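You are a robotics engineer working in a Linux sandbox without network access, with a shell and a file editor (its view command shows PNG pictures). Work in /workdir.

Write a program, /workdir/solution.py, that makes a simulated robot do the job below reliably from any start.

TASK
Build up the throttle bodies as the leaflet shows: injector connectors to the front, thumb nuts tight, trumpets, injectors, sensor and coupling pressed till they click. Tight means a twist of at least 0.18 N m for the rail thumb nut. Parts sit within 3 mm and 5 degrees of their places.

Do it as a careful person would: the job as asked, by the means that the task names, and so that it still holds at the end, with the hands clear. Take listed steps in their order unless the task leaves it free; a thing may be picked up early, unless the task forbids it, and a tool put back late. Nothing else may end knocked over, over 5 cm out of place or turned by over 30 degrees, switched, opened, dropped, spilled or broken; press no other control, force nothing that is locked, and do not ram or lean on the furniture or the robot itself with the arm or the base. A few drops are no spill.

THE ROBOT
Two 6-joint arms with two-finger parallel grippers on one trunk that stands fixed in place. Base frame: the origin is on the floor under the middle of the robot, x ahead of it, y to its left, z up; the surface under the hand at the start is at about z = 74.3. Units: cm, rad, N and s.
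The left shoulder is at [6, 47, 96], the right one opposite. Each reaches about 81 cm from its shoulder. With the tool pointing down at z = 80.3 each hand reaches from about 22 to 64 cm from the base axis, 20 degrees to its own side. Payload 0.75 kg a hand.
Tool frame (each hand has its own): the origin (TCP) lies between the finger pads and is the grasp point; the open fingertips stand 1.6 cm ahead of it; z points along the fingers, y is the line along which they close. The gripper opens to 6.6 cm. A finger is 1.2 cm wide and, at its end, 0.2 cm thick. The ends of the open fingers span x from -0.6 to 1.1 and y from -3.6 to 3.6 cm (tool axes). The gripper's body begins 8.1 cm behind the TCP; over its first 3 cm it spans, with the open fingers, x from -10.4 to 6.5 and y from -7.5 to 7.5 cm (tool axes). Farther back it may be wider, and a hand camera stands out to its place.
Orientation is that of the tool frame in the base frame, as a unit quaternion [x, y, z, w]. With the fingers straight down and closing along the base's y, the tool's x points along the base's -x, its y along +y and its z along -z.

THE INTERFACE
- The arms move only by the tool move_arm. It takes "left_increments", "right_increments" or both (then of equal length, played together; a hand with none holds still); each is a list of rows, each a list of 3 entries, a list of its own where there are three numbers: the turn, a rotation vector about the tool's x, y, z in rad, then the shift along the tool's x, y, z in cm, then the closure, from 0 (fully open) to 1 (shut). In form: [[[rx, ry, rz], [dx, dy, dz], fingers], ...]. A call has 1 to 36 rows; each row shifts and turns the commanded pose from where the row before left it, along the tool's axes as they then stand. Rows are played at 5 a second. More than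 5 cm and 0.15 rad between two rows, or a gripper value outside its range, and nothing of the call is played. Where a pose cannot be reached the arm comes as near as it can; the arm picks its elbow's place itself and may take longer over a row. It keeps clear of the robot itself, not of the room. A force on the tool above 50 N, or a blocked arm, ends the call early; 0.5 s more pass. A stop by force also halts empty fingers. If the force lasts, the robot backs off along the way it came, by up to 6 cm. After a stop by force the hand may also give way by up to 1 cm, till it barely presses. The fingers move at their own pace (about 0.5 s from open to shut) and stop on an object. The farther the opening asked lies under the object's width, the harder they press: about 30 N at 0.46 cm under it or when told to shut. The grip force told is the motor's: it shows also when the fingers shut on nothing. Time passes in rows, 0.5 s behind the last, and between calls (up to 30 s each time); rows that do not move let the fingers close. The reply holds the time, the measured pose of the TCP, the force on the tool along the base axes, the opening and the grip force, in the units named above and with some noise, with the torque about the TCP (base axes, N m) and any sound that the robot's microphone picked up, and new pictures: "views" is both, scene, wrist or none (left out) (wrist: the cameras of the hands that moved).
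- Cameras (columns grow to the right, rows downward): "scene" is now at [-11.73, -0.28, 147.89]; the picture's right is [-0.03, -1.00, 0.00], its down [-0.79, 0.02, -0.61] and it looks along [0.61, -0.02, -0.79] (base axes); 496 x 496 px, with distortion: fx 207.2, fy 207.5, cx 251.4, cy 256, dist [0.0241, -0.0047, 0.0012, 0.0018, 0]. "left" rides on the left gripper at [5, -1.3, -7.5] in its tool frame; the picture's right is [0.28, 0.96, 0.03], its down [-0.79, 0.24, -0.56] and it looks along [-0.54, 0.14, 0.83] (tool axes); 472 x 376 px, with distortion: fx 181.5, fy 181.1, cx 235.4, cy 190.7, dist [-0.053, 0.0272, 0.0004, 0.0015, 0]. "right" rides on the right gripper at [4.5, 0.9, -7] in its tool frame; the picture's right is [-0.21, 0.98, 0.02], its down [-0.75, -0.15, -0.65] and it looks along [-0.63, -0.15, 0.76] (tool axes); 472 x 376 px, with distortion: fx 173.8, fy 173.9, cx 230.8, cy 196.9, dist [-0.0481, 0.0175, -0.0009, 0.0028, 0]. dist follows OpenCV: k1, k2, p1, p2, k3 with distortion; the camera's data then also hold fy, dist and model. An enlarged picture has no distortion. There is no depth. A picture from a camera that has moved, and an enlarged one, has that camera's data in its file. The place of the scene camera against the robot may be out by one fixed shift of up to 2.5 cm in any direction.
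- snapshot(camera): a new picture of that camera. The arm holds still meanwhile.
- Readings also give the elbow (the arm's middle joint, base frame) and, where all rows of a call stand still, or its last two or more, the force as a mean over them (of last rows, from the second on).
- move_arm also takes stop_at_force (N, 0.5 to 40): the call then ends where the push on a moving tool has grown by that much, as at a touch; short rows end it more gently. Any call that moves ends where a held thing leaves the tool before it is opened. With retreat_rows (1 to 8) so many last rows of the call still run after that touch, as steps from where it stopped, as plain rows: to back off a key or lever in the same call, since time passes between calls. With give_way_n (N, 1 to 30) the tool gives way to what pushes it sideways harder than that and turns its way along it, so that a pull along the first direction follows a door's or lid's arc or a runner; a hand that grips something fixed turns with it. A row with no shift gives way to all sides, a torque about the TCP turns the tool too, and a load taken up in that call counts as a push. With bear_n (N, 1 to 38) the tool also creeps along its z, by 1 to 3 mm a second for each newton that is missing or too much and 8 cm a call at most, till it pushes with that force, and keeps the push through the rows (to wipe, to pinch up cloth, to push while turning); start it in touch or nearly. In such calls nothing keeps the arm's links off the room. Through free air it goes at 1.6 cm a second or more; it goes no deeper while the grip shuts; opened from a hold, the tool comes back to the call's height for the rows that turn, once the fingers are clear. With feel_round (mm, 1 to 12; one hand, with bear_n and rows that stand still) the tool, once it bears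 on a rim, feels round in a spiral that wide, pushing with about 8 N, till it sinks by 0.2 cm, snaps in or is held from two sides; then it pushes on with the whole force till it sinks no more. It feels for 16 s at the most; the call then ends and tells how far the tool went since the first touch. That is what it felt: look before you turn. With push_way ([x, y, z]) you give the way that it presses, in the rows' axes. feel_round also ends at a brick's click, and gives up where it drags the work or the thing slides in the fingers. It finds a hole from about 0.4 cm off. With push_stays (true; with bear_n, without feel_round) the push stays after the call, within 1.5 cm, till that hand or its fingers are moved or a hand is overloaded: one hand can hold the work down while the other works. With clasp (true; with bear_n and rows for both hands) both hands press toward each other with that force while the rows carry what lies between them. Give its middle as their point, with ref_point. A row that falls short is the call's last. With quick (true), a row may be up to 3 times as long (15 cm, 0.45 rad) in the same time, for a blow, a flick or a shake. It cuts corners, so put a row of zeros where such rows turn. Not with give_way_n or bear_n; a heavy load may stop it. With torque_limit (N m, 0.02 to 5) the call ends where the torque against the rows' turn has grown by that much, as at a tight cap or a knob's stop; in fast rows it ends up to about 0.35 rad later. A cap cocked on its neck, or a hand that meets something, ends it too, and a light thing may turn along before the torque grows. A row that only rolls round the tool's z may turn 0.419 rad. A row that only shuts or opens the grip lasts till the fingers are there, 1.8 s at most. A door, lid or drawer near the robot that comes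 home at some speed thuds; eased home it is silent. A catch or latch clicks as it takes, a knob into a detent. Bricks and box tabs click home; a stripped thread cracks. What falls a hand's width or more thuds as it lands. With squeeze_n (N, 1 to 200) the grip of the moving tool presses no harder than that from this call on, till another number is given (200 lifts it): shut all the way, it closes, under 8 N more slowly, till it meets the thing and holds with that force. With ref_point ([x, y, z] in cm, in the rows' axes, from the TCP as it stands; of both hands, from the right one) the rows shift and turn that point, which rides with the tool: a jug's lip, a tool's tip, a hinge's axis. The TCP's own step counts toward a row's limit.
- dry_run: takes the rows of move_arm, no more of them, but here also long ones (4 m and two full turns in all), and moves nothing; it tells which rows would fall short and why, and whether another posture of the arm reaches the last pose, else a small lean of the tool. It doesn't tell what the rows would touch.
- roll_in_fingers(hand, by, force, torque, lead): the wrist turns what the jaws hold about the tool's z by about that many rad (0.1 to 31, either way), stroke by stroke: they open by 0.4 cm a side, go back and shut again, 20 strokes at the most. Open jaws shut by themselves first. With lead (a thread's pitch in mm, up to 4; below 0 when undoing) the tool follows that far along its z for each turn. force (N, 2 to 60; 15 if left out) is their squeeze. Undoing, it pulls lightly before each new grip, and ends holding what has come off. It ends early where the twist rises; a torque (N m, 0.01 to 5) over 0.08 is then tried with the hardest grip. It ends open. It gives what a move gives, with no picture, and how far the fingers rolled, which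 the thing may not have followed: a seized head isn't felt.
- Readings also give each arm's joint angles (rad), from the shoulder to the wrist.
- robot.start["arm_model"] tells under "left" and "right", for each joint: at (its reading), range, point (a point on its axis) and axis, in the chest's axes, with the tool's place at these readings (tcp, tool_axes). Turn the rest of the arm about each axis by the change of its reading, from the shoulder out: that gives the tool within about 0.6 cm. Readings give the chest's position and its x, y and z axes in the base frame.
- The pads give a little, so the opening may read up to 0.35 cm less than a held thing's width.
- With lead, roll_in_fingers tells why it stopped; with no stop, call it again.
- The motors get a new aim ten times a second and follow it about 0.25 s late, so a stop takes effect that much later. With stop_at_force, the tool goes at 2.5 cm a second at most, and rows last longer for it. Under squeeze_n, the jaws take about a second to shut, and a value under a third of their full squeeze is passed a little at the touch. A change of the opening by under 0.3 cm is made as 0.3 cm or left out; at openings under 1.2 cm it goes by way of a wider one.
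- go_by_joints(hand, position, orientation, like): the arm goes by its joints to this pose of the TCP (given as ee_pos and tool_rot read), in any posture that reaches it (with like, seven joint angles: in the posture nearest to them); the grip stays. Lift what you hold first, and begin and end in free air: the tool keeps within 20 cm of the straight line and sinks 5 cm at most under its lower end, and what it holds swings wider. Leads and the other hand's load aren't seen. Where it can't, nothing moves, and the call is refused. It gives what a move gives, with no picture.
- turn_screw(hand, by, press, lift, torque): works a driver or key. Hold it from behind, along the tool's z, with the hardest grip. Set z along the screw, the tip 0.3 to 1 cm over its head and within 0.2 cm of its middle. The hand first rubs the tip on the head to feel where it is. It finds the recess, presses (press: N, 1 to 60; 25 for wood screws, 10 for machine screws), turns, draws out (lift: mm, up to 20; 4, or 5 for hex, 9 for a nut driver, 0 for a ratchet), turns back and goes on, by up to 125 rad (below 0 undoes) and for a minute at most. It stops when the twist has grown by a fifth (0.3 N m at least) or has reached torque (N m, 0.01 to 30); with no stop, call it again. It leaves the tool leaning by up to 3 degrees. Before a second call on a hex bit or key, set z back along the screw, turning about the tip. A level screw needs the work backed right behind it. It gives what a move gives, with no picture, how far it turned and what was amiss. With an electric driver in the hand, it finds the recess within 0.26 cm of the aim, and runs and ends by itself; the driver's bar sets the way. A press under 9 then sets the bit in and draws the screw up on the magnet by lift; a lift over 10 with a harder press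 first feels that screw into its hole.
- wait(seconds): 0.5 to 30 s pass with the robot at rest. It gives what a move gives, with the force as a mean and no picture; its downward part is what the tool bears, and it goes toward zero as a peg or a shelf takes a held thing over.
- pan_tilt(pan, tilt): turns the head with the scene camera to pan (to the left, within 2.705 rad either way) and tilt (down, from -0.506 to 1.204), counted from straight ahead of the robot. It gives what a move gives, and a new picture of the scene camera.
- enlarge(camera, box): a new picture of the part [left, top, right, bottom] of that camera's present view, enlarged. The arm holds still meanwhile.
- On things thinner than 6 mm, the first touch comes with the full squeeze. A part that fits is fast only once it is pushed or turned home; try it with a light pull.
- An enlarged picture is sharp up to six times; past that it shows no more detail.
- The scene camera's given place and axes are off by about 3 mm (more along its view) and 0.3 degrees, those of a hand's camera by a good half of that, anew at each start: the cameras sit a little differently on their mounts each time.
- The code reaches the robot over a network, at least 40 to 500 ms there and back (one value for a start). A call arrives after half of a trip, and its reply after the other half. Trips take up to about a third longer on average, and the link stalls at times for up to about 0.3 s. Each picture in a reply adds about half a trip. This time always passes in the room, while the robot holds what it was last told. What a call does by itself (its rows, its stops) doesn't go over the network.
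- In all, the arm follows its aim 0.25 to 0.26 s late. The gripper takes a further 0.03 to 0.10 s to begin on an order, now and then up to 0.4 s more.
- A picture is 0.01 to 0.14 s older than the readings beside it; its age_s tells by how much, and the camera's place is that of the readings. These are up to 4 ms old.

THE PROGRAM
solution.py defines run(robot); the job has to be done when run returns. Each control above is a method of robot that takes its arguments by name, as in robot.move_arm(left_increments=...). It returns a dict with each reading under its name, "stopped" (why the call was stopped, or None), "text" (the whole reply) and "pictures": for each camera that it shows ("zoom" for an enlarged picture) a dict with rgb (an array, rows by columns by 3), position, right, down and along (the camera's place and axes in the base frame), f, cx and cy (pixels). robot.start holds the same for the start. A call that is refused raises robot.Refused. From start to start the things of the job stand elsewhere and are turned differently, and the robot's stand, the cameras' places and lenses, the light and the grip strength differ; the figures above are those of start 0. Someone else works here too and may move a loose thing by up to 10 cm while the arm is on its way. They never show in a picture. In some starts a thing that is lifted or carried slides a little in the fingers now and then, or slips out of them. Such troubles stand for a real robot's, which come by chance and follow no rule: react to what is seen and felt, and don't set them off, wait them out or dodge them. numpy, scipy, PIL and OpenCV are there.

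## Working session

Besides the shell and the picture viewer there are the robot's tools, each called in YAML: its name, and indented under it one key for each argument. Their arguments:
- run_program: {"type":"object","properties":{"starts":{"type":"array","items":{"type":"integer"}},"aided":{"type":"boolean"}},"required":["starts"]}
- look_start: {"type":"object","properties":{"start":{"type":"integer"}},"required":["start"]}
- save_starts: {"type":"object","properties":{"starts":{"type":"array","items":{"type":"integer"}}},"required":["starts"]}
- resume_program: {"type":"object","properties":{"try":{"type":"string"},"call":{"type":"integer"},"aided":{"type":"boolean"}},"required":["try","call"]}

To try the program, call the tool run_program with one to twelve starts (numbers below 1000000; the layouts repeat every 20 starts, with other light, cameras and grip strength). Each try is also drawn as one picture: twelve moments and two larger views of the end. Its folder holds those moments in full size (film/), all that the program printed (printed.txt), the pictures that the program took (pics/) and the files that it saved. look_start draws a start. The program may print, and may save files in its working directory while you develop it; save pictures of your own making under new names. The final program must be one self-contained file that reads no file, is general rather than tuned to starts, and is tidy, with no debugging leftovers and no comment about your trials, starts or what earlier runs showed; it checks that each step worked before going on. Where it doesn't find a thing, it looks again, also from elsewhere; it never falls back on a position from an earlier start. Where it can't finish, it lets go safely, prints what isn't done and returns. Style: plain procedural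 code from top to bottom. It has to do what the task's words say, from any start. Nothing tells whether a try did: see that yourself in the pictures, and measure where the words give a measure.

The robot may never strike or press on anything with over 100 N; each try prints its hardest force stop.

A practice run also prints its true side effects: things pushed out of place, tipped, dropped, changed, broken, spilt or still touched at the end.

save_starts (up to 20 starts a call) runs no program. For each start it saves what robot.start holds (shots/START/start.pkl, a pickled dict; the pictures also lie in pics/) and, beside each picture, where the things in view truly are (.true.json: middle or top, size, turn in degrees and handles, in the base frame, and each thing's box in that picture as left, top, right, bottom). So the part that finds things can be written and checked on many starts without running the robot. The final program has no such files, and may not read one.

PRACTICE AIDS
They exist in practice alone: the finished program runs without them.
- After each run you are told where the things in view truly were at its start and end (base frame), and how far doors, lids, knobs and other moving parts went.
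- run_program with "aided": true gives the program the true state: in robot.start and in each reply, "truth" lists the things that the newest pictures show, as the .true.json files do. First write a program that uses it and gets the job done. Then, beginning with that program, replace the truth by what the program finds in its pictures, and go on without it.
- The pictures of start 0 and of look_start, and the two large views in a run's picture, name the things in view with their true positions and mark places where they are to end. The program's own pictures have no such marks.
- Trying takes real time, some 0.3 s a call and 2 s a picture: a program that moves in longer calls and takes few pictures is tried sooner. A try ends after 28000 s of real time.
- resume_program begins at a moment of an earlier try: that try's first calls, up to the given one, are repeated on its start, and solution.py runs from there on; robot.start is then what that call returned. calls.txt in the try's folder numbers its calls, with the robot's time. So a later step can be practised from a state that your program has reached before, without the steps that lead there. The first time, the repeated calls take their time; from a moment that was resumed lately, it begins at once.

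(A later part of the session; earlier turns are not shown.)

resume_program:
  try: "063_start345"
  call: 350

```text
start 345: the program ran to its end; ended at 706 s after 70 calls; force stops 0; side effects: none; picture: runs/066_start345/film.png
truly, at the start (base frame, cm): trumpet seal ring middle [61.6, -19.0, 75.1]; trumpet seal ring middle [64.2, -34.8, 75.1]; trumpet seal ring middle [26.6, -36.1, 75.1]; fuel rail middle [29.7, 32.7, 76.3], turned -99.0 degrees; short intake trumpet middle [51.1, -48.5, 76.6], turned 68.0 degrees; green injector middle [56.0, 28.0, 77.9], turned -90.0 degrees; long intake trumpet middle [53.7, -29.4, 77.7], turned 101.0 degrees; green injector middle [56.0, 23.4, 77.9], turned -90.0 degrees; short intake trumpet middle [56.7, -38.5, 76.6], turned 77.0 degrees; green injector middle [56.0, 18.9, 77.9], turned -90.0 degrees; air pressure sensor middle [56.5, 32.6, 77.3], turned -90.0 degrees; fuel coupling middle [34.1, 12.2, 76.4], turned 98.0 degrees; rail thumb nut middle [48.7, 27.9, 75.4], turned 77.0 degrees; rail thumb nut middle [38.3, 24.7, 75.4], turned 91.0 degrees; throttle body bank middle [48.7, -5.1, 79.7], turned -126.0 degrees
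truly, at the end (base frame, cm): trumpet seal ring middle [61.6, -19.0, 75.1]; trumpet seal ring middle [64.2, -34.8, 75.1]; trumpet seal ring middle [26.6, -36.1, 75.1]; fuel rail middle [29.7, 32.7, 76.3], turned -99.0 degrees; short intake trumpet middle [51.1, -48.5, 76.6], turned 68.0 degrees; green injector middle [56.0, 28.0, 77.9], turned -90.0 degrees; long intake trumpet middle [53.7, -29.4, 77.7], turned 101.0 degrees; green injector middle [26.7, -5.2, 79.6], turned -117.0 degrees; short intake trumpet middle [56.7, -38.5, 76.6], turned 77.0 degrees; green injector middle [26.3, -12.7, 79.6], turned -91.0 degrees; air pressure sensor middle [33.8, 6.9, 79.0], turned -31.0 degrees; fuel coupling middle [37.3, 18.2, 76.4], turned 98.0 degrees; rail thumb nut middle [48.7, 27.9, 75.4], turned 77.0 degrees; rail thumb nut middle [38.3, 24.7, 75.4], turned 91.0 degrees
   jerk right 3 True [-0.04 -0.    0.03] [1.2, 0.4, -16.2]
   jerk right 4.5 True [-0.01  0.07  0.13] [0.3, -2.9, -20.0]
   jerk right 6 True [0.35 0.4  0.66] [3.4, 2.9, -25.3]
trouble stuck
   jerk left 3 True [-0.    0.    0.04] [0.6, -0.4, -14.9]
   jerk left 4.5 True [ 0.04 -0.01  0.08] [0.0, 2.0, -16.7]
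   jerk left 6 True [ 0.4  -0.26  0.68] [1.7, -1.0, -19.3]
trouble stuck
```

```bash
cd /workdir && wc -l src/*.py lib.py && cat src/d_arms.py
```

```text
    70 src/a_geometry.py
   150 src/b_shapes.py
   285 src/c_vision.py
   289 src/d_arms.py
   117 src/e_calibrate.py
   219 src/f_survey.py
   212 src/g_plan.py
   247 src/h_handle.py
   289 src/i_fit.py
   198 src/j_run.py
  2076 lib.py
  4152 total
# ---------------------------------------------------------------- arms

SHOULDERS = {'left': np.array([6, 47, 96.0]), 'right': np.array([6, -47, 96.0])}
LINKS = ((2, (0, 0, 0)), (1, (6, 0, 30)), (1, (20, 0, 0)), (0, (10, 0, 0)), (1, (10.5, 0, 0)), (0, (9.5, 0, 0)))
UPPER_ARM, FOREARM, HAND_LENGTH, STRETCH = np.hypot(6, 30), 30.0, 20.0, 59.3
LOWEST = np.array([-2.0, -0.9, 0.58, -2.6, 0.3, -2.85])
HIGHEST = np.array([2.0, 1.19, 2.6, 2.6, 2.05, 2.85])
STIFFNESS = np.array([180, 150, 250, 80, 110, 20.0])
OPEN, FINGERTIP = 6.6, np.array([0.3, 0, 1.616])


def forward_kinematics(hand, joints):
    """The tool's pose, and each joint's axis and place."""
    pose, axes, places = shift(*SHOULDERS[hand]), [], []
    for (axis, link), angle in zip(LINKS, joints - (0, 0, np.pi / 2, 0, 0, 0)):
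        axes.append(pose[:3, axis])
        places.append(pose[:3, 3])
        pose = pose @ turn(*np.eye(3)[axis] * angle) @ shift(*link)
    return pose @ turn(y=np.pi / 2), np.array(axes), np.array(places)


def inverse_kinematics(hand, pose):
    wrist = apply(pose, (0, 0, -HAND_LENGTH)) - SHOULDERS[hand]
    span, waist = min(norm(wrist), UPPER_ARM + FOREARM - 0.01), bearing(wrist)
    rise = np.arctan2(wrist[2], norm(wrist[:2]))
    upper = rise + np.arccos((span ** 2 + UPPER_ARM ** 2 - FOREARM ** 2) / (2 * span * UPPER_ARM))
    fore = rise - np.arccos((span ** 2 + FOREARM ** 2 - UPPER_ARM ** 2) / (2 * span * FOREARM))
    lift = np.arctan2(30, 6) - upper
    rest = turn(y=fore) @ turn(z=-waist) @ pose @ turn(y=-np.pi / 2)
    return np.array([waist, lift, np.pi / 2 - fore - lift, np.arctan2(rest[1, 0], -rest[2, 0]),
                     np.arccos(np.clip(rest[0, 0], -1, 1)), np.arctan2(rest[0, 1], rest[0, 2])])


def gravity_load(hand, joints):
    """The torque of the arm's own weight on each joint, in N m."""
    tool, axes, places = forward_kinematics(hand, joints)
    centres = np.vstack([(places[:-1] + places[1:]) / 2, apply(tool, (-1.5, 0, -10))])
    weights = np.triu(np.ones((6, 6))) * (0, 0.09, 0.031, 0.04, 0.012, 0.059)
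    levers = weights @ centres - weights.sum(1)[:, None] * places
    return levers[:, 0] * axes[:, 1] - levers[:, 1] * axes[:, 0]


def true_pose(hand, joints, errors):
    """Where the tool truly is at these readings: with the joints' offsets and sag, and the misfit of the arm's foot."""
    sag = np.r_[0, errors[6:10], 0] * gravity_load(hand, joints)
    return nudge(errors[10:16], SHOULDERS[hand]) @ forward_kinematics(hand, joints + errors[:6] + sag)[0]


def joints_for(hand, pose):
    """The readings at which the tool truly has this pose."""
    errors = job.errors[hand]
    joints = inverse_kinematics(hand, inverse(nudge(errors[10:16], SHOULDERS[hand])) @ pose) - errors[:6]
    return joints - np.r_[0, errors[6:10], 0] * gravity_load(hand, joints)


def shoulder(hand):
    """Where a shoulder truly is."""
    return SHOULDERS[hand] + job.errors[hand][10:13]


def nearest_hand(point, hands=HANDS):
    return min(hands, key=lambda hand: norm(shoulder(hand)[:2] - point[:2]))


def reachable(hand, pose):
    if not 20 < norm(apply(pose, (0, 0, -HAND_LENGTH)) - shoulder(hand)) < STRETCH:
        return False
    joints = joints_for(hand, pose)
    return bool((joints > LOWEST).all() and (joints < HIGHEST).all())


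def read_pose(hand):
    return frame(Rotation.from_quat(job.reply[hand + '_tool_rot']).as_matrix(), job.reply[hand + '_ee_pos'])


def read_joints(hand):
    """The joint angles that best suit the readings of the tool's pose and of the elbow's place."""
    pose = read_pose(hand)
    joints = inverse_kinematics(hand, pose)
    _, axes, places = forward_kinematics(hand, joints)
    elbow = np.cross(axes, places[2] - places).T * (1, 1, 0, 0, 0, 0)
    slopes = np.vstack([jacobian(hand, joints, np.zeros(3)) * np.c_[[1, 1, 1, 5, 5, 5]], elbow])
    return joints + np.linalg.lstsq(slopes, np.r_[np.zeros(6), job.reply[hand + '_elbow'] - places[2]], rcond=None)[0]


def tool_pose(hand):
    return true_pose(hand, read_joints(hand), job.errors[hand])


def held_pose(hand):
    return tool_pose(hand) @ inverse(job.arms[hand].grasp)


def finger_gap(hand):
    return job.reply[hand + '_finger_gap']


def twist(hand):
    return job.reply[hand + '_torque'][2]


def jacobian(hand, joints, point):
    """How a point of the tool frame shifts and turns with each joint."""
    tool, axes, places = forward_kinematics(hand, joints)
    return np.r_[np.cross(axes, apply(tool, point) - places).T, axes.T]


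def rows_for(hand, aims, pace):
    """The rows that lead the motors' aim through a list of joint angles, by at most so many cm a row."""
    arm = job.arms[hand]
    rows, pose = [], forward_kinematics(hand, arm.aim)[0]
    for aim in aims:
        share, start = 0.0, arm.aim
        while share < 1:
            speed = jacobian(hand, arm.aim, np.zeros(3)) @ (aim - start)
            needed = max(norm(speed[:3]) / pace, norm(speed[3:]) / 0.12, abs(aim - start).max() / 0.15, 1e-6)
            share = min(1.0, share + (1 - share) / np.ceil(needed * (1 - share)) + 1e-9)
            arm.aim = start + share * (aim - start)
            last, pose = pose, forward_kinematics(hand, arm.aim)[0]
            step = step_of(inverse(last) @ pose)
            rows.append([step[3:].tolist(), step[:3].tolist(), arm.closure])
    return rows


def play(rows, **options):
    """Plays the rows of one hand or both, and listens for a part that clicks home or pops off."""
    count = max(map(len, rows.values()))
    rows = {hand: [[[0] * 3, [0] * 3, job.arms[hand].closure]] * (count - len(own)) + own for hand, own in rows.items()}
    for first in range(0, count, 36):
        job.reply = job.robot.move_arm(**{hand + '_increments': rows[hand][first:first + 36] for hand in rows},
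                                       **options)
        heard = str(job.reply.get('heard'))
        job.fastened = 'pop' not in heard and (job.fastened or 'snap' in heard or 'click' in heard)
        if job.reply['stopped'] or 'out of reach' in job.reply['text']:
            for hand in rows:
                job.arms[hand].aim = read_joints(hand)
            raise Trouble(f"a move was stopped: {job.reply['stopped'] or 'out of reach'}")


def command(hand, aims, pace=3.5, **options):
    play({hand: rows_for(hand, aims, pace)}, **options)


def lag_scale(hand, joints):
    """Sag and friction grow with a joint's load."""
    return 1 + abs(gravity_load(hand, joints))


def aims_for(hand, path):
    """Aims that lie ahead of a path of joint readings by what each joint has lately lagged in that direction."""
    arm = job.arms[hand]
    aims, last, arm.run = [], read_joints(hand), np.zeros(6)
    for joints in path:
        change = joints - last
        arm.run = np.where(change * arm.run > 0, arm.run + change, change)
        ways = np.where(abs(arm.run) > 0.002, arm.run > 0, arm.ways)
        if (ways != arm.ways)[1:3].any():
            aims.append(last + arm.lags[ways, range(6)] * lag_scale(hand, last))
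        aims.append(joints + arm.lags[ways, range(6)] * lag_scale(hand, joints))
        last, arm.ways = joints, ways
    return aims


def follow(hand, path, pace=3.5, **options):
    """Moves through joint readings in free air, and learns from how far the joints lag at the end."""
    arm, aims = job.arms[hand], aims_for(hand, path)
    command(hand, aims + aims[-1:], pace, **options)
    surprise = (arm.aim - read_joints(hand)) / lag_scale(hand, path[-1]) - arm.lags[arm.ways, range(6)]
    arm.lags[arm.ways, range(6)] += (abs(arm.run) > 0.015) * 0.3 * np.clip(surprise, -0.002, 0.002)
    arm.friction = abs(job.reply[hand + '_contact_force'][2])


def touching(hand):
    return job.reply[hand + '_contact_force'][2] > job.arms[hand].friction + 5


def relax(*hands):
    """Takes the strain off the arms."""
    rows = {}
    for hand in hands:
        arm, joints = job.arms[hand], read_joints(hand)
        rows[hand] = rows_for(hand, np.linspace(arm.aim, joints + arm.lags.mean(0) * lag_scale(hand, joints), 3), 4)
    play(rows)


def glide(hand, pose, pace=1.0, **options):
    """Moves the tool along a straight line."""
    start = tool_pose(hand)
    step = step_of(pose @ inverse(start), start[:3, 3])
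    count = int(max(norm(step[:3]) / pace, norm(step[3:]) / 0.1)) + 1
    path = [joints_for(hand, nudge(step * (k + 1) / count, start[:3, 3]) @ start) for k in range(count)]
    follow(hand, np.clip(path, LOWEST - 0.1, HIGHEST + 0.02), **options)


def fine_step(hand, joints, point, error):
    """The joint step that moves a point of the tool by an error while the elbow, which sticks, stays as it is."""
    weights = np.array([1, 1, 1, 2, 2, 2])
    slopes = jacobian(hand, joints, point) * weights[:, None] * (1, 1, 0, 1, 1, 1)
    return np.linalg.lstsq(slopes, error * weights, rcond=None)[0]


def backed_off(hand, pose, offset):
    """The pose at this offset from which fine steps lead to the given one."""
    joints = joints_for(hand, pose)
    return true_pose(hand, joints + fine_step(hand, joints, FINGERTIP, np.r_[offset, 0, 0, 0]), job.errors[hand])


def pose_error(hand, pose, point):
    tool = tool_pose(hand)
    return step_of(pose @ inverse(tool), apply(tool, point))


def creep(hand, pose, point=FINGERTIP, **options):
    """One fine step toward a pose. The shoulder's play is taken up where it turns round; a small rise is left out."""
    arm, joints, error = job.arms[hand], read_joints(hand), pose_error(hand, pose, point)
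    error[2] *= not 0 < error[2] < 0.25
    step, start = fine_step(hand, joints, point, error), arm.aim.copy()
    way = int(step[1] > 0)
    if abs(step[1]) > 0.001 and way != arm.ways[1]:
        start[1] = joints[1] + (0.9 * arm.lags[way, 1] + 0.1 * arm.lags[1 - way, 1]) * lag_scale(hand, joints)[1]
        arm.ways[1] = way
    count = int(norm(error[:3]) / 0.7) + 1
    command(hand, [start + step * min(k / count, 1) for k in range(count + 2)], **options)


def settle(hand, pose, point=FINGERTIP, within=0.05, slack=0.12):
    """Creeps until a point of the tool is within so many cm of its place sideways, and no higher than the slack."""
    for _ in range(8):
        error = pose_error(hand, pose, point)
        if touching(hand) or norm(error[:2]) < within and -slack < error[2] < slack + 0.25:
            break
        creep(hand, pose, point)


def set_fingers(hand, gap, **options):
    job.arms[hand].closure = float(np.clip(1 - gap / OPEN, 0, 1))
    command(hand, [job.arms[hand].aim] * 2, **options)


def roll(hand, angle, step=0.4, **options):
    """Rolls the wrist alone."""
    count = int(abs(angle) / step) + 1
    job.arms[hand].aim = job.arms[hand].aim + (0, 0, 0, 0, 0, angle)
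    play({hand: [[[0, 0, angle / count * (k < count)], [0, 0, 0], job.arms[hand].closure] for k in range(count + 2)]},
         **options)


def anchor(hand):
    """In free air: gives the motors a known aim, from which the rows then count."""
    arm, joints = job.arms[hand], read_joints(hand)
    aim = joints + arm.lags.mean(0) * lag_scale(hand, joints)
    pose = forward_kinematics(hand, aim)[0]
    job.reply = job.robot.go_by_joints(hand=hand, position=pose[:3, 3].tolist(), like=job.reply[hand + '_joint angles'],
                                       orientation=Rotation.from_matrix(pose[:3, :3]).as_quat().tolist())
    arm.aim = aim


def pointing(way, lean=0.0, roll=0.0):
    """The tool's axes with the fingers leaning from straight down toward a bearing."""
    return turn(z=way) @ turn(y=np.pi - lean) @ turn(z=roll)


def rest_pose(hand):
    way = np.sign(SHOULDERS[hand][1]) * 20 * DEG
    return shift(*SHOULDERS[hand]) @ turn(z=way) @ shift(x=33, z=6) @ pointing(0)


def set_up(robot):
    """Starts the job's records."""
    vars(job).clear()
    vars(job).update(robot=robot, reply=robot.start, scale=0.97, table=74.3, shapes={}, lenses={}, greys={}, arms={},
                     things=[], bank=None, surveyed=None, middle=None, fastened=False, stuck=False, efforts=0,
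                     shaken=False, errors={'scene': np.zeros(3), 'left': np.zeros(22), 'right': np.zeros(22)})
    for hand in HANDS:
        job.lenses[hand] = robot.start['pictures'].get(hand) or robot.snapshot(camera=hand)['pictures'][hand]
        job.arms[hand] = Record(mount=inverse(read_pose(hand)) @ given_pose(job.lenses[hand]), aim=read_joints(hand),
                                closure=0.0, friction=5.0, ways=np.ones(6, int), load=None, grasp=None, offsets=[],
                                lags=np.array([[-2, -5.2, -3.4, -2, -1, -2], [2, -0.5, 0, 2, 1, 2]]) / 1000)


def clear_view():
    """Swings the arms out of the head camera's way and turns that to the table."""
    for hand in HANDS:
        anchor(hand)
        follow(hand, [joints_for(hand, rest_pose(hand))])
    job.lenses['scene'] = job.robot.pan_tilt(pan=0, tilt=0.88)['pictures']['scene']
    job.greys['scene'] = np.median(job.lenses['scene']['rgb'][200:300, 120:380], (0, 1))
```

```bash
cd /workdir && cat src/h_handle.py
```

```text
# ---------------------------------------------------------------- handling

def see_load(hand):
    """Fits the held part afresh, since it may have slid or swung in the fingers. A ring has to show outside both."""
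    arm, tool = job.arms[hand], tool_pose(hand)
    part, part.pose = arm.load, held_pose(hand)
    if part.kind == 'ring':
        points = np.vstack([np.zeros((0, 3))] + rubber(close_up(hand, part, 1.5), centre_of(part)))
        ends = apply(tool, [(1, side * (finger_gap(hand) / 2 + 0.5), 1.3) for side in (1, -1)])
        pose, score = part.pose, all(np.sum(norm((points - end)[:, :2], axis=1) < 0.6) > 10 for end in ends)
    else:
        spread = [0.25, 0.1, 0.25, 0.015, 0.1, 0.05]
        pose, score = match(close_up(hand, part), part.kind, [part.pose], 0.7, spread, tool[:3, :3])
        if score < SURE + 0.08:
            swings = [nudge(np.r_[0, 0, 0, angle * DEG * tool[:3, 1]], apply(tool, (0.3, 0, 1))) @ part.pose
                      for angle in sorted(range(-48, 49, 8), key=abs)]
            swung, better = match(close_up(hand, part, 1.5), part.kind, swings, 1.5, spread, tool[:3, :3])
            if better > score + 0.05:
                pose, score = swung, better
    if score < SURE - 0.07 or finger_gap(hand) < 0.3:
        raise Trouble(f'the {part.kind} is not in the fingers as it should be')
    part.pose, arm.grasp = pose, inverse(pose) @ tool


def slide_rail(picture, pose, least=0.0):
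    """The rail's long edges do not tell where it is lengthwise; gives the pose slid to where it covers most red."""
    line = np.array(list(product(np.arange(-25, 25, 0.125), (-0.55, 0.55), [2.1]))) * job.scale
    line = line[in_view(picture, shape_of('rail'), pose, line)]
    red = at_pixels(colour_maps(picture)['r'], project(picture, apply(pose, line))) - 0.3
    gains = {x: red[abs(line[:, 0] - x) < 12.8 * job.scale].sum() - 0.4 * abs(x) for x in np.arange(-12, 12, 0.25)}
    slide = max(gains, key=gains.get)
    return pose @ shift(x=slide * (abs(slide) > least))


def see_rail(hand):
    """The hand's camera looks along the held rail, so the head's tells where it is lengthwise against the bank."""
    arm, tool = job.arms[hand], tool_pose(hand)
    across = close_up('scene', job.bank)
    seen, _ = match(across, 'bank', [level(job.bank.pose)], 1.0, [0.5, 0.5, 0.1, 0.002, 0.002, 0.05])
    across.pose = job.bank.pose @ inverse(seen) @ across.pose
    pose = slide_rail(screen(across, arm.load), arm.load.pose)
    pose, _, _ = fit([across, close_up(hand, arm.load)], shape_of('rail'), pose, [1, 0.1, 0.2, 0.015, 0.06, 0.03],
                     tool[:3, :3], reaches=(14, 12, 10, 8, 6, 4, 3, 2, 2))
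    arm.load.pose, arm.grasp = pose, inverse(pose) @ tool


def see_loose(hand, part):
    """Fits a loose part afresh from close by, and makes sure that it lies where and how it was thought to."""
    picture, was, place = close_up(hand, part, 1.2), part.pose[2, 2], centre_of(part)
    spread = [0.8, 0.8, 0.3, 0.01, 0.01, 0.15]
    if part.kind == 'rail':
        part.pose = slide_rail(picture, match(picture, 'rail', [part.pose], 1.5, spread)[0], 1.5)
    guesses = [shift(z=rise) @ part.pose for rise in (0, 0.6, -0.6)]
    guesses += [shift(*centre_of(part)[:2]) @ turn(z=bearing(part.pose[:, 0])) @ pose
                for pose in resting_poses(part.kind, job.table) if abs(pose[2, 2] - was) > 0.5]
    part.pose, score = match(picture, part.kind, guesses, 1.5, spread)
    if score < SURE:
        forget(part)
    if score < SURE or abs(part.pose[2, 2] - was) > 0.5 or norm(centre_of(part) - place) > 2.5:
        raise Trouble(f'the {part.kind} does not lie as it did')


def grip(way):
    """Takes hold of a part in a planned way, after a look at it from above."""
    part, data, hand, grasp, arm = way.part, way.data, way.hand, way.grasp, job.arms[way.hand]
    park(HANDS[hand == 'left'])
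    arm.closure = 1 - max(data.opening, 4.5) / OPEN
    back = unit(UP - (part.pose @ grasp)[:3, 2])
    travel(hand, backed_off(hand, part.pose @ grasp, 5 * back))
    if part.seat is None:
        see_loose(hand, part)
    else:
        see_bank(hand)
    arm.closure = 1 - data.opening / OPEN
    settle(hand, shift(*3 * back) @ part.pose @ grasp, within=0.3, slack=0.6)
    settle(hand, shift(*(data.bite + 0.7) * back) @ part.pose @ grasp, within=0.2, slack=0.3)
    if part.kind == 'ring':
        lower(hand, part.pose, grasp, -1.5)
    else:
        settle(hand, part.pose @ grasp, within=0.15)
    if part.kind == 'ring' or touching(hand):
        relax(hand)
    set_fingers(hand, data.width * job.scale if part.kind == 'ring' else 0)
    if abs(finger_gap(hand) + 0.15 - data.width * job.scale) > 0.55 or finger_gap(hand) < 0.3:
        if part.seat is None:
            forget(part)
        raise Trouble(f'the fingers missed the {part.kind}')
    arm.load, part.seat = part, None
    arm.grasp = grasp if part.kind == 'ring' else inverse(part.pose) @ tool_pose(hand)


def strain(hand, depth, most):
    """Pushes straight down, harder and harder, until something clicks or the hand has sunk by the depth.

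    With a depth below zero it pulls up until something pops off.
    """
    rest, start = job.arms[hand].aim, tool_pose(hand)[2, 3]
    give = np.sign(depth) * jacobian(hand, read_joints(hand), FINGERTIP)[2] / 100 / STIFFNESS
    for force in range(3, 60, 3):
        gone = (start - tool_pose(hand)[2, 3]) / depth
        if job.fastened == (depth > 0) or norm(job.reply[hand + '_contact_force']) > most or gone > 1:
            break
        command(hand, [rest - force * give] * 3)


def press(hand, depth, most=37):
    rest = job.arms[hand].aim
    strain(hand, depth, most)
    command(hand, [rest] * 2)


def pick(way):
    """Grips a part, lifts it and checks that it came along. One that stays fast in its seat is let go again."""
    hand, part, seat = way.hand, way.part, way.part.seat
    grip(way)
    lifted = shift(z=4 if part.kind == 'ring' else max(2.5, way.data.entry + 1)) @ tool_pose(hand)
    if seat is not None:
        strain(hand, -1.5, 37)
        if job.fastened:
            part.seat, job.stuck = seat, True
            creep(hand, part.pose @ job.arms[hand].grasp)
            draw_off(hand, way.data.opening)
            raise Trouble(f'the {part.kind} does not come off its seat')
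    creep(hand, lifted)
    see_load(hand)


def lower(hand, goal, grasp, least=-0.6):
    """Lowers a frame that rides with the tool toward a pose until it bears on something; gives its height there.

    After the first stretch it is no longer steered, but left to what guides it.
    """
    heights = [np.inf, np.inf]
    while True:
        heights.append((tool_pose(hand) @ inverse(grasp) - goal)[2, 3])
        if heights[-3] - heights[-1] < 0.12 or heights[-1] < least or touching(hand):
            return heights[-1]
        pose = tool_pose(hand) if heights[2] - heights[-1] > 1.5 else shift(z=heights[-1]) @ goal @ grasp
        creep(hand, shift(z=-0.35) @ pose, inverse(grasp)[:3, 3])


def line_up(hand, seat, planned):
    """Holds the load over its seat, allowing for how it is seen to have left the planned grasp."""
    arm, part = job.arms[hand], job.arms[hand].load
    rise = (PARTS[part.kind].entry * job.scale + 2) * UP
    for look in range(4):
        swing = norm(step_of(inverse(planned) @ arm.grasp)[3:])
        if swing > 8 * DEG and best_goal(hand, [(job.bank.pose @ seat, 0)]) is None:
            raise Trouble(f'the {part.kind} has swung in the fingers')
        above = backed_off(hand, job.bank.pose @ seat @ arm.grasp, rise)
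        (glide if norm((above - tool_pose(hand))[:2, 3]) < 4 else travel)(hand, above)
        part.pose = held_pose(hand)
        see_bank(hand)
        see_load(hand)
        if part.kind == 'rail':
            see_rail(hand)
        change = step_of(backed_off(hand, job.bank.pose @ seat @ arm.grasp, rise) @ inverse(above), above[:3, 3])
        if norm(change[3:5]) + (part.kind == 'rail') * norm(change[:2]) / HAND_LENGTH < (1.5 + look / 2) * DEG:
            break


def dab(hand, goal, number):
    """Sets the load down on its goal, or with each number farther beside it; tells whether it has entered.

    An injector stops short of home, as it cannot be turned any more once it has clicked. The rail has entered as soon
    as one end has, since it would jam on that stud if it were drawn back.
    """
    arm, part = job.arms[hand], job.arms[hand].load
    data, stride = PARTS[part.kind], 0.1 if part.kind == 'rail' else 0.06
    spot = shift(*stride * np.sqrt(number) * turn(z=2.4 * number)[:2, 0]) @ goal
    settle(hand, shift(z=data.entry * job.scale + 0.6) @ spot @ arm.grasp, inverse(arm.grasp)[:3, 3], 0.1, 0.2)
    height = lower(hand, spot, arm.grasp, 0.6 if part.kind == 'injector' else -0.6)
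    relax(hand)
    if job.fastened:
        return True
    see_load(hand)
    if part.kind != 'rail':
        return height < data.entered * job.scale and norm((part.pose - goal)[:2, 3]) < 0.65
    see_rail(hand)
    offset = inverse(goal) @ part.pose
    return min(height, offset[2, 3] - abs(offset[2, 0]) * STUD_X[0] + 0.2) < data.entered * job.scale


def draw_off(hand, gap):
    """Takes the strain off the arm, opens the fingers and draws them away."""
    relax(hand)
    job.arms[hand].load = None
    set_fingers(hand, gap)
    creep(hand, shift(*3.5 * unit(UP - tool_pose(hand)[:3, 2])) @ tool_pose(hand))


def shed_rail(hand, rail):
    """Looks whether the rail that was just let go clings to a finger, and if so levers it off against the table."""
    tool, picture = tool_pose(hand), close_up(hand, rail)
    lying, clinging = (match(picture, 'rail', [pose], 1.2, [0.4, 0.4, 0.3, 0.05, 0.05, 0.05])[1]
                       for pose in (rail.pose, held_pose(hand)))
    if clinging > max(lying, SURE - 0.1):
        for pitch in (0.3, -0.3):
            glide(hand, shift(z=-2) @ tool @ turn(y=pitch))
        glide(hand, tool)


def put_down(hand, shunned=(), hands=HANDS):
    """Sets the load down on the table; as it hangs in the fingers, if the arm cannot bring it into any goal's pose."""
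    part, grasp = job.arms[hand].load, job.arms[hand].grasp
    goals = free_goals(part, shunned, hands)
    as_held = shift(z=job.table - apply(part.pose, shape_of(part.kind).cloud)[:, 2].min()) @ part.pose
    goal = best_goal(hand, goals + [(shift(*(pose - as_held)[:2, 3]) @ as_held, cost + 50) for pose, cost in goals])
    if goal is None:
        raise Trouble(f'there is no free place for the {part.kind}')
    travel(hand, backed_off(hand, goal @ grasp, 2.5 * UP))
    settle(hand, shift(z=0.9) @ goal @ grasp, within=0.3, slack=0.3)
    if part.kind != 'ring':
        lower(hand, goal, grasp)
    part.pose = goal
    draw_off(hand, PARTS[part.kind].opening)
    if part.kind == 'rail':
        shed_rail(hand, part)


def tow(way):
    """Draws a far ring nearer just over the table, since leaning fingers keep no safe hold of it."""
    step = (way.goal - way.part.pose)[:3, 3]
    grip(way)
    start = tool_pose(way.hand)
    follow(way.hand, [joints_for(way.hand, shift(*k / 8 * step + min(k, 2) * 0.4 * UP) @ start) for k in range(1, 9)])
    way.part.pose = way.goal
    draw_off(way.hand, way.data.opening)


def insert(hand, seat):
    """Sets the load into or onto a seat on the bank and lets go; a round push fit is pressed home at once."""
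    part, planned = job.arms[hand].load, job.arms[hand].grasp
    for number in range(12):
        line_up(hand, seat, planned)
        goal, job.efforts = job.bank.pose @ seat, 0
        entered = dab(hand, goal, number)
        if entered and not job.fastened and part.kind not in ('injector', 'rail', 'nut'):
            press(hand, max((held_pose(hand) - goal)[2, 3], 0) + 0.6)
            entered = job.fastened or (held_pose(hand) - goal)[2, 3] < 0.7
        if entered:
            part.pose = held_pose(hand)
            part.seat = seat if job.fastened else inverse(job.bank.pose) @ part.pose
            return draw_off(hand, PARTS[part.kind].opening)
    raise Trouble(f'the {part.kind} does not go onto its seat')
```

```bash
cd /workdir && cat src/i_fit.py
```

```text
# ---------------------------------------------------------------- work on mounted parts

# Per part: the height above its foot at which the fingertips work on it, and their opening on the way there.
HOLDS = {'sensor': (3.55, 2.6), 'injector': (4.68, 2.4), 'rail': (4, 3), 'nut': (0.9, 3.8), 'coupling': (2.55, 2.4),
         'short trumpet': (4.0, 4.2), 'long trumpet': (6.2, 4.2)}


def hover(hand, pose):
    """Holds a hand open above a pose over the bank, with the other hand out of the way."""
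    park(HANDS[hand == 'left'])
    job.arms[hand].closure = 1 - 5.5 / OPEN
    travel(hand, backed_off(hand, pose, 4.5 * UP))
    see_bank(hand)


def inspect(part, seat):
    """Holds the handier hand over a mounted part and sees how it sits; gives that hand and how it is to point."""
    (height, gap), spot, tree = HOLDS[part.kind], (job.bank.pose @ seat)[:3, 3], surroundings(part)
    tips = shift(*spot + height * job.scale * UP)
    options = [(hand, pointing(bearing(spot - SHOULDERS[hand]), lean * DEG, spin * DEG) @ shift(*-FINGERTIP))
               for hand, lean, spin in product(HANDS, range(0, 41, 8), (0, -40, 40, -80, 80))]
    costs = [posture_cost(hand, tips @ axes, gap, tree, {}) + 20 * (1 + axes[2, 2]) + norm(spot - SHOULDERS[hand]) / 99
             for hand, axes in options]
    if min(costs) == np.inf:
        raise Trouble(f'no hand reaches the {part.kind}')
    hand, axes = options[np.argmin(costs)]
    hover(hand, tips @ axes)
    picture, home = close_up(hand, part, 1.2), job.bank.pose @ seat
    guesses = [frame(part.pose[:3, :3], apply(home, rise * UP)) for rise in (1.6, 0.8, 0)] + [part.pose]
    if part.kind == 'rail':
        guesses = [home @ shift(z=2.3 * abs(perch)) @ turn(y=6 * DEG * perch) for perch in (0, 1, -1)] + [part.pose]
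    pose, score = match(picture, part.kind, guesses, 0.6, [0.07, 0.07, 0.7, 0.04, 0.04, 0.15])
    if score > SURE - 0.07:
        part.pose, part.seat = pose, inverse(job.bank.pose) @ pose
    elif not job.fastened:
        forget(part)
        raise Trouble(f'the {part.kind} is not on its seat')
    return hand, axes


def bear_on_bell(hand, tips, axes):
    """Sets both fingertips into a trumpet's bell. They have to bear evenly, or the trumpet jams on its neck."""
    aim = tips
    for _ in range(4):
        settle(hand, shift(z=0.5) @ aim @ axes, within=0.1, slack=0.3)
        lower(hand, shift(z=-1) @ aim, axes)
        relax(hand)
        error = pose_error(hand, tips @ axes, FINGERTIP)[:2]
        if abs(error @ axes[:2, 1]) < 0.16:
            break
        aim = shift(*0.7 * error) @ aim


def push_home(hand, axes, part, seat):
    """Presses a part home by its stem, or a trumpet by its bell. An injector is first turned to face the front."""
    arm, (height, gap), bell = job.arms[hand], HOLDS[part.kind], 'trumpet' in part.kind
    tips = shift(*apply(part.pose, height * job.scale * UP))
    arm.closure = 1 - gap * job.scale / OPEN
    if bell:
        bear_on_bell(hand, tips, axes)
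    else:
        settle(hand, shift(z=1.5) @ tips @ axes, within=0.1, slack=0.3)
        settle(hand, tips @ axes, within=0.1)
        set_fingers(hand, 0)
    if part.kind == 'injector':
        arm.load, arm.grasp = part, inverse(part.pose) @ tool_pose(hand)
        for _ in range(4):
            see_load(hand)
            error = bearing((inverse(job.bank.pose @ seat) @ part.pose)[:, 0])
            if abs(error) < 1.2 * DEG:
                break
            roll(hand, error)
    press(hand, 1.5)
    job.efforts += 1
    draw_off(hand, gap - bell)


def ease_rail(rail, seat):
    """Nudges each end of the rail, the higher first, across its stud in case it is perched there, and pushes it down.

    Tells whether both ends are then felt to lie on their posts.
    """
    job.efforts, heights = job.efforts + 1, []
    for hand, x in sorted(zip(HANDS, sorted(STUD_X)), key=lambda pair: pair[1] * rail.seat[0, 2]):
        end, top = (seat @ shift(*np.array(point) * job.scale) for point in ((x, 0, 4.7), (0.82 * x, 0, 2)))
        ways = [pointing(way, lean) @ shift(*-FINGERTIP) for way, lean in product((0, np.pi), (0, 0.2, 0.4))]
        axes = min(ways, key=lambda way: posture_cost(hand, job.bank.pose @ end @ way, 4.5, surroundings(rail), {}))
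        hover(hand, job.bank.pose @ end @ axes)
        for side in (0.35, -0.35):
            settle(hand, job.bank.pose @ end @ shift(y=side) @ axes, within=0.15, slack=0.2)
            set_fingers(hand, PARTS['rail'].width * job.scale + 0.15)
            set_fingers(hand, 4.5)
        settle(hand, shift(z=4.6) @ job.bank.pose @ top @ axes, within=0.25, slack=0.3)
        set_fingers(hand, 0.4)
        height = lower(hand, job.bank.pose @ top, axes, -1)
        if height > 0.5:
            press(hand, height - 0.3, 24)
            height = lower(hand, job.bank.pose @ top, axes, -1)
        heights.append(height)
        draw_off(hand, 0.4)
    return np.abs(heights).max() < 0.7


def over_neck(hand, seat, spin=0.0):
    """The tool's pose that has the wrist's axis in line with a neck and the fingertips level with its rim."""
    rim = apply(job.bank.pose @ seat, NECK * job.scale * UP)
    return shift(*rim) @ pointing(bearing(rim - SHOULDERS[hand]), 0, spin) @ shift(z=-FINGERTIP[2])


def neck_hands(seat):
    """The hands that reach a neck from straight above."""
    hands = [hand for hand in HANDS if reachable(hand, shift(z=1) @ over_neck(hand, seat))]
    if not hands:
        raise Trouble('no hand reaches the neck')
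    return hands


def sweep_ring(hand, pose):
    """Works a ring over its neck as a tyre lever would: the fingertips go round on the rim inside it."""
    settle(hand, shift(z=0.35) @ pose, within=0.1)
    set_fingers(hand, 3.3 * job.scale)
    lower(hand, pose, np.eye(4), -0.2)
    relax(hand)
    for angle in (-2.4, 2.4, 0):
        roll(hand, angle - read_joints(hand)[5], step=0.3)
    draw_off(hand, 2.2)


def place_ring(hand, seat):
    """Brings the held ring onto its neck."""
    ring = job.arms[hand].load
    travel(hand, backed_off(hand, over_neck(hand, seat), 2 * UP))
    see_bank(hand)
    see_load(hand)
    ring.seat = seat @ shift(z=NECK * job.scale)
    settle(hand, shift(z=1) @ over_neck(hand, seat), within=0.15, slack=0.3)
    sweep_ring(hand, over_neck(hand, seat))


def centre_ring(hand, offset, seat):
    """Reaches into a ring that lies askew on its neck, draws it to the middle and works it over the rim."""
    pose = over_neck(hand, seat)
    inside = shift(*np.clip(offset, -1.5, 1.5)) @ pose
    job.arms[hand].closure = 1 - PARTS['ring'].opening / OPEN
    glide(hand, backed_off(hand, inside, 3 * UP))
    settle(hand, shift(z=1.6) @ inside, within=0.2, slack=0.3)
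    settle(hand, shift(z=0.55) @ inside, within=0.3)
    sweep_ring(hand, pose)


def check_ring(ring, seat):
    """Tells whether a ring lies round its neck and clear of the rim. One that lies askew is worked on again."""
    hand = nearest_hand(centre_of(ring), neck_hands(seat))
    hover(hand, shift(z=1) @ over_neck(hand, seat))
    rim = apply(job.bank.pose @ seat, NECK * job.scale * UP)
    points = (np.vstack([rim] + rubber(zoom(hand, rim, 4.5), rim)) - rim)[:, :2]
    radii = norm(points, axis=1) / job.scale
    if np.sum(abs(radii - 1.65) < 0.15) > 15:
        centre_ring(hand, (points[radii < 4].min(0) + points[radii < 4].max(0)) / 2, seat)
        return False
    if np.sum(abs(radii - 2.3) < 0.4) < 150:
        forget(ring)
        raise Trouble('the ring is not on its neck')
    return True


def tighten(hand, seat):
    """Runs a nut down its stud stroke by stroke, and tells whether the twist has risen to well over 0.18 N m."""
    spot = apply(job.bank.pose @ seat, HOLDS['nut'][0] * UP)
    pose = shift(*spot) @ pointing(bearing(spot - SHOULDERS[hand]), 0, -2.5) @ shift(z=-FINGERTIP[2])
    if not reachable(hand, pose):
        raise Trouble('no hand reaches the nut from straight above')
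    job.arms[hand].closure = 1 - HOLDS['nut'][1] / OPEN
    follow(hand, [joints_for(hand, backed_off(hand, pose, 3.5 * UP))])
    settle(hand, shift(z=2.2) @ pose, np.zeros(3), within=0.15, slack=0.3)
    settle(hand, pose, np.zeros(3), within=0.1)
    running, gain = [], 0.0
    for _ in range(14):
        set_fingers(hand, 0)
        try:
            roll(hand, 2.2 - read_joints(hand)[5], step=0.25, torque_limit=0.12)
            running.append(twist(hand))
        except Trouble:
            if 'torque' not in str(job.reply['stopped']):
                raise
            for _ in range(12):
                gain = max(gain, twist(hand) - np.median(running[:5] or [0.07]))
                if gain > 0.28 or read_joints(hand)[5] > HIGHEST[5] - 0.1:
                    break
                roll(hand, 0.05)
            roll(hand, -0.04)
        set_fingers(hand, HOLDS['nut'][1])
        if gain > 0.28:
            break
        roll(hand, -2.5 - read_joints(hand)[5])
    glide(hand, shift(z=4) @ tool_pose(hand))
    anchor(hand)
    return gain > 0.2


# ---------------------------------------------------------------- drawing the bank within reach

WORK_SPOT = np.array([25.5, -4.5])  # from the point between the shoulders


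def bank_path(delay):
    """Poses from the bank's place to the work spot; with a delay it comes forward before it goes aside and turns."""
    goal = shift(*(shoulder('left') + shoulder('right'))[:2] / 2 + WORK_SPOT, job.table) @ turn(z=-np.pi / 2)
    step = step_of(goal @ inverse(job.bank.pose), job.bank.pose[:3, 3])
    count = int((norm(step[:3]) + 12 * abs(step[5])) * (1 + delay / 2) / 0.8) + 2
    return [nudge(step * np.r_[share, [share ** (1 + delay)] * 5], job.bank.pose[:3, 3]) @ job.bank.pose
            for share in np.linspace(0, 1, count)]


def first_leg(path):
    """A long way is cut into legs, between which the hands take hold afresh."""
    return path[:int(len(path) / np.ceil(len(path) / 26))]


def swept_by(path):
    """The points of the table that the bank's plate passes over."""
    plate = np.array(list(product(np.linspace(-15, 15, 31), np.linspace(-6, 6, 13), [0]))) * job.scale
    return np.vstack([apply(pose, plate)[:, :2] for pose in path])


def post_grips(hand, path, *left_out):
    """The tool poses in which a hand holds its post of the bank all along a path, closing along the pull; or None."""
    post = np.array([-np.sign(SHOULDERS[hand][1]) * STUD_X[0], RAIL_Y, 5.4]) * job.scale
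    tree, best = surroundings(*left_out), (np.inf, None)
    first, pull = bearing(apply(path[0], post) - SHOULDERS[hand]), unit(apply(path[-1], post) - apply(path[0], post))
    for offset, lean in product(range(-90, 91, 10), range(0, 57, 8)):
        axes = pointing(first + offset * DEG, lean * DEG)
        poses = [shift(*apply(pose, post)) @ axes @ shift(x=-0.2) for pose in path]
        cost = posture_cost(hand, poses[0], 3.4, tree, {}) + 4 - 4 * (axes[:3, 1] @ pull) ** 2 - 3 * axes[2, 2]
        free = deck_room(hand, apply(poses[-1], hand_shape(3.8).cloud)) > 1.5
        if cost < best[0] and free and all(reachable(hand, pose) for pose in poses):
            best = cost, poses
    return best[1]


def slide_bank(delay):
    """Slides the bank over the table by its two posts."""
    grasps_of = {hand: inverse(job.bank.pose) @ post_grips(hand, first_leg(bank_path(delay)))[0] for hand in HANDS}
    for hand, grasp in grasps_of.items():
        job.arms[hand].closure = 1 - 3.4 / OPEN
        travel(hand, backed_off(hand, job.bank.pose @ grasp, 4 * UP))
        see_bank(hand)
        settle(hand, job.bank.pose @ grasp, within=0.12, slack=0.4)
        set_fingers(hand, 0)
        if abs(finger_gap(hand) - 1.3) > 0.4:
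            raise Trouble("the fingers missed the bank's post")
    move_bank(level(job.bank.pose))
    path, rows = first_leg(bank_path(delay)), {}
    for hand in HANDS:
        tool = tool_pose(hand)
        poses = [frame(tool[:3, :3], (pose @ inverse(path[0]) @ tool)[:3, 3]) for pose in path[1:]]
        rows[hand] = rows_for(hand, aims_for(hand, [joints_for(hand, pose) for pose in poses]), 4)
    play(rows)
    relax(*HANDS)
    left, right = (tool_pose(hand)[:2, 3] for hand in HANDS)
    move_bank(shift(*(left + right) / 2, job.table) @ turn(z=bearing(right - left)) @ shift(y=-RAIL_Y * job.scale))
    job.shaken = True
    for hand in HANDS:
        job.arms[hand].offsets = []
        set_fingers(hand, 3.8)
        glide(hand, shift(z=7) @ tool_pose(hand))


def slide_plan():
    """A way to slide the bank past the rack: its delay, the points swept and the parts that lie in the way."""
    loose = loose_parts()
    for delay in (0, 1, 3):
        path = bank_path(delay)
        lane, end = cKDTree(swept_by(path[3:])), cKDTree(swept_by(path[-1:]))
        grips = {hand: post_grips(hand, first_leg(path)) or post_grips(hand, first_leg(path), *loose) for hand in HANDS}
        if not all(grips.values()):
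            continue
        blockers = []
        for thing in loose + things_of('rack'):
            cloud = apply(thing.pose, shape_of(thing.kind).cloud[::10])
            room = min(clearance(hand, pose, 3.8, cKDTree(cloud)) for hand in HANDS for pose in grips[hand][::3])
            if room < 0.5 or distance(lane, cloud[:, :2]) < 1.2 or distance(end, cloud[:, :2], 4) < 3.5:
                blockers.append(thing)
        if all(thing.kind != 'rack' for thing in blockers):
            hands = [apply(pose, hand_shape(3.8).cloud) for hand in HANDS for pose in grips[hand][::3]]
            return delay, [swept_by(path)] + [cloud[cloud[:, 2] < job.table + 8, :2] for cloud in hands], blockers
    raise Trouble('the bank cannot be drawn nearer')
```

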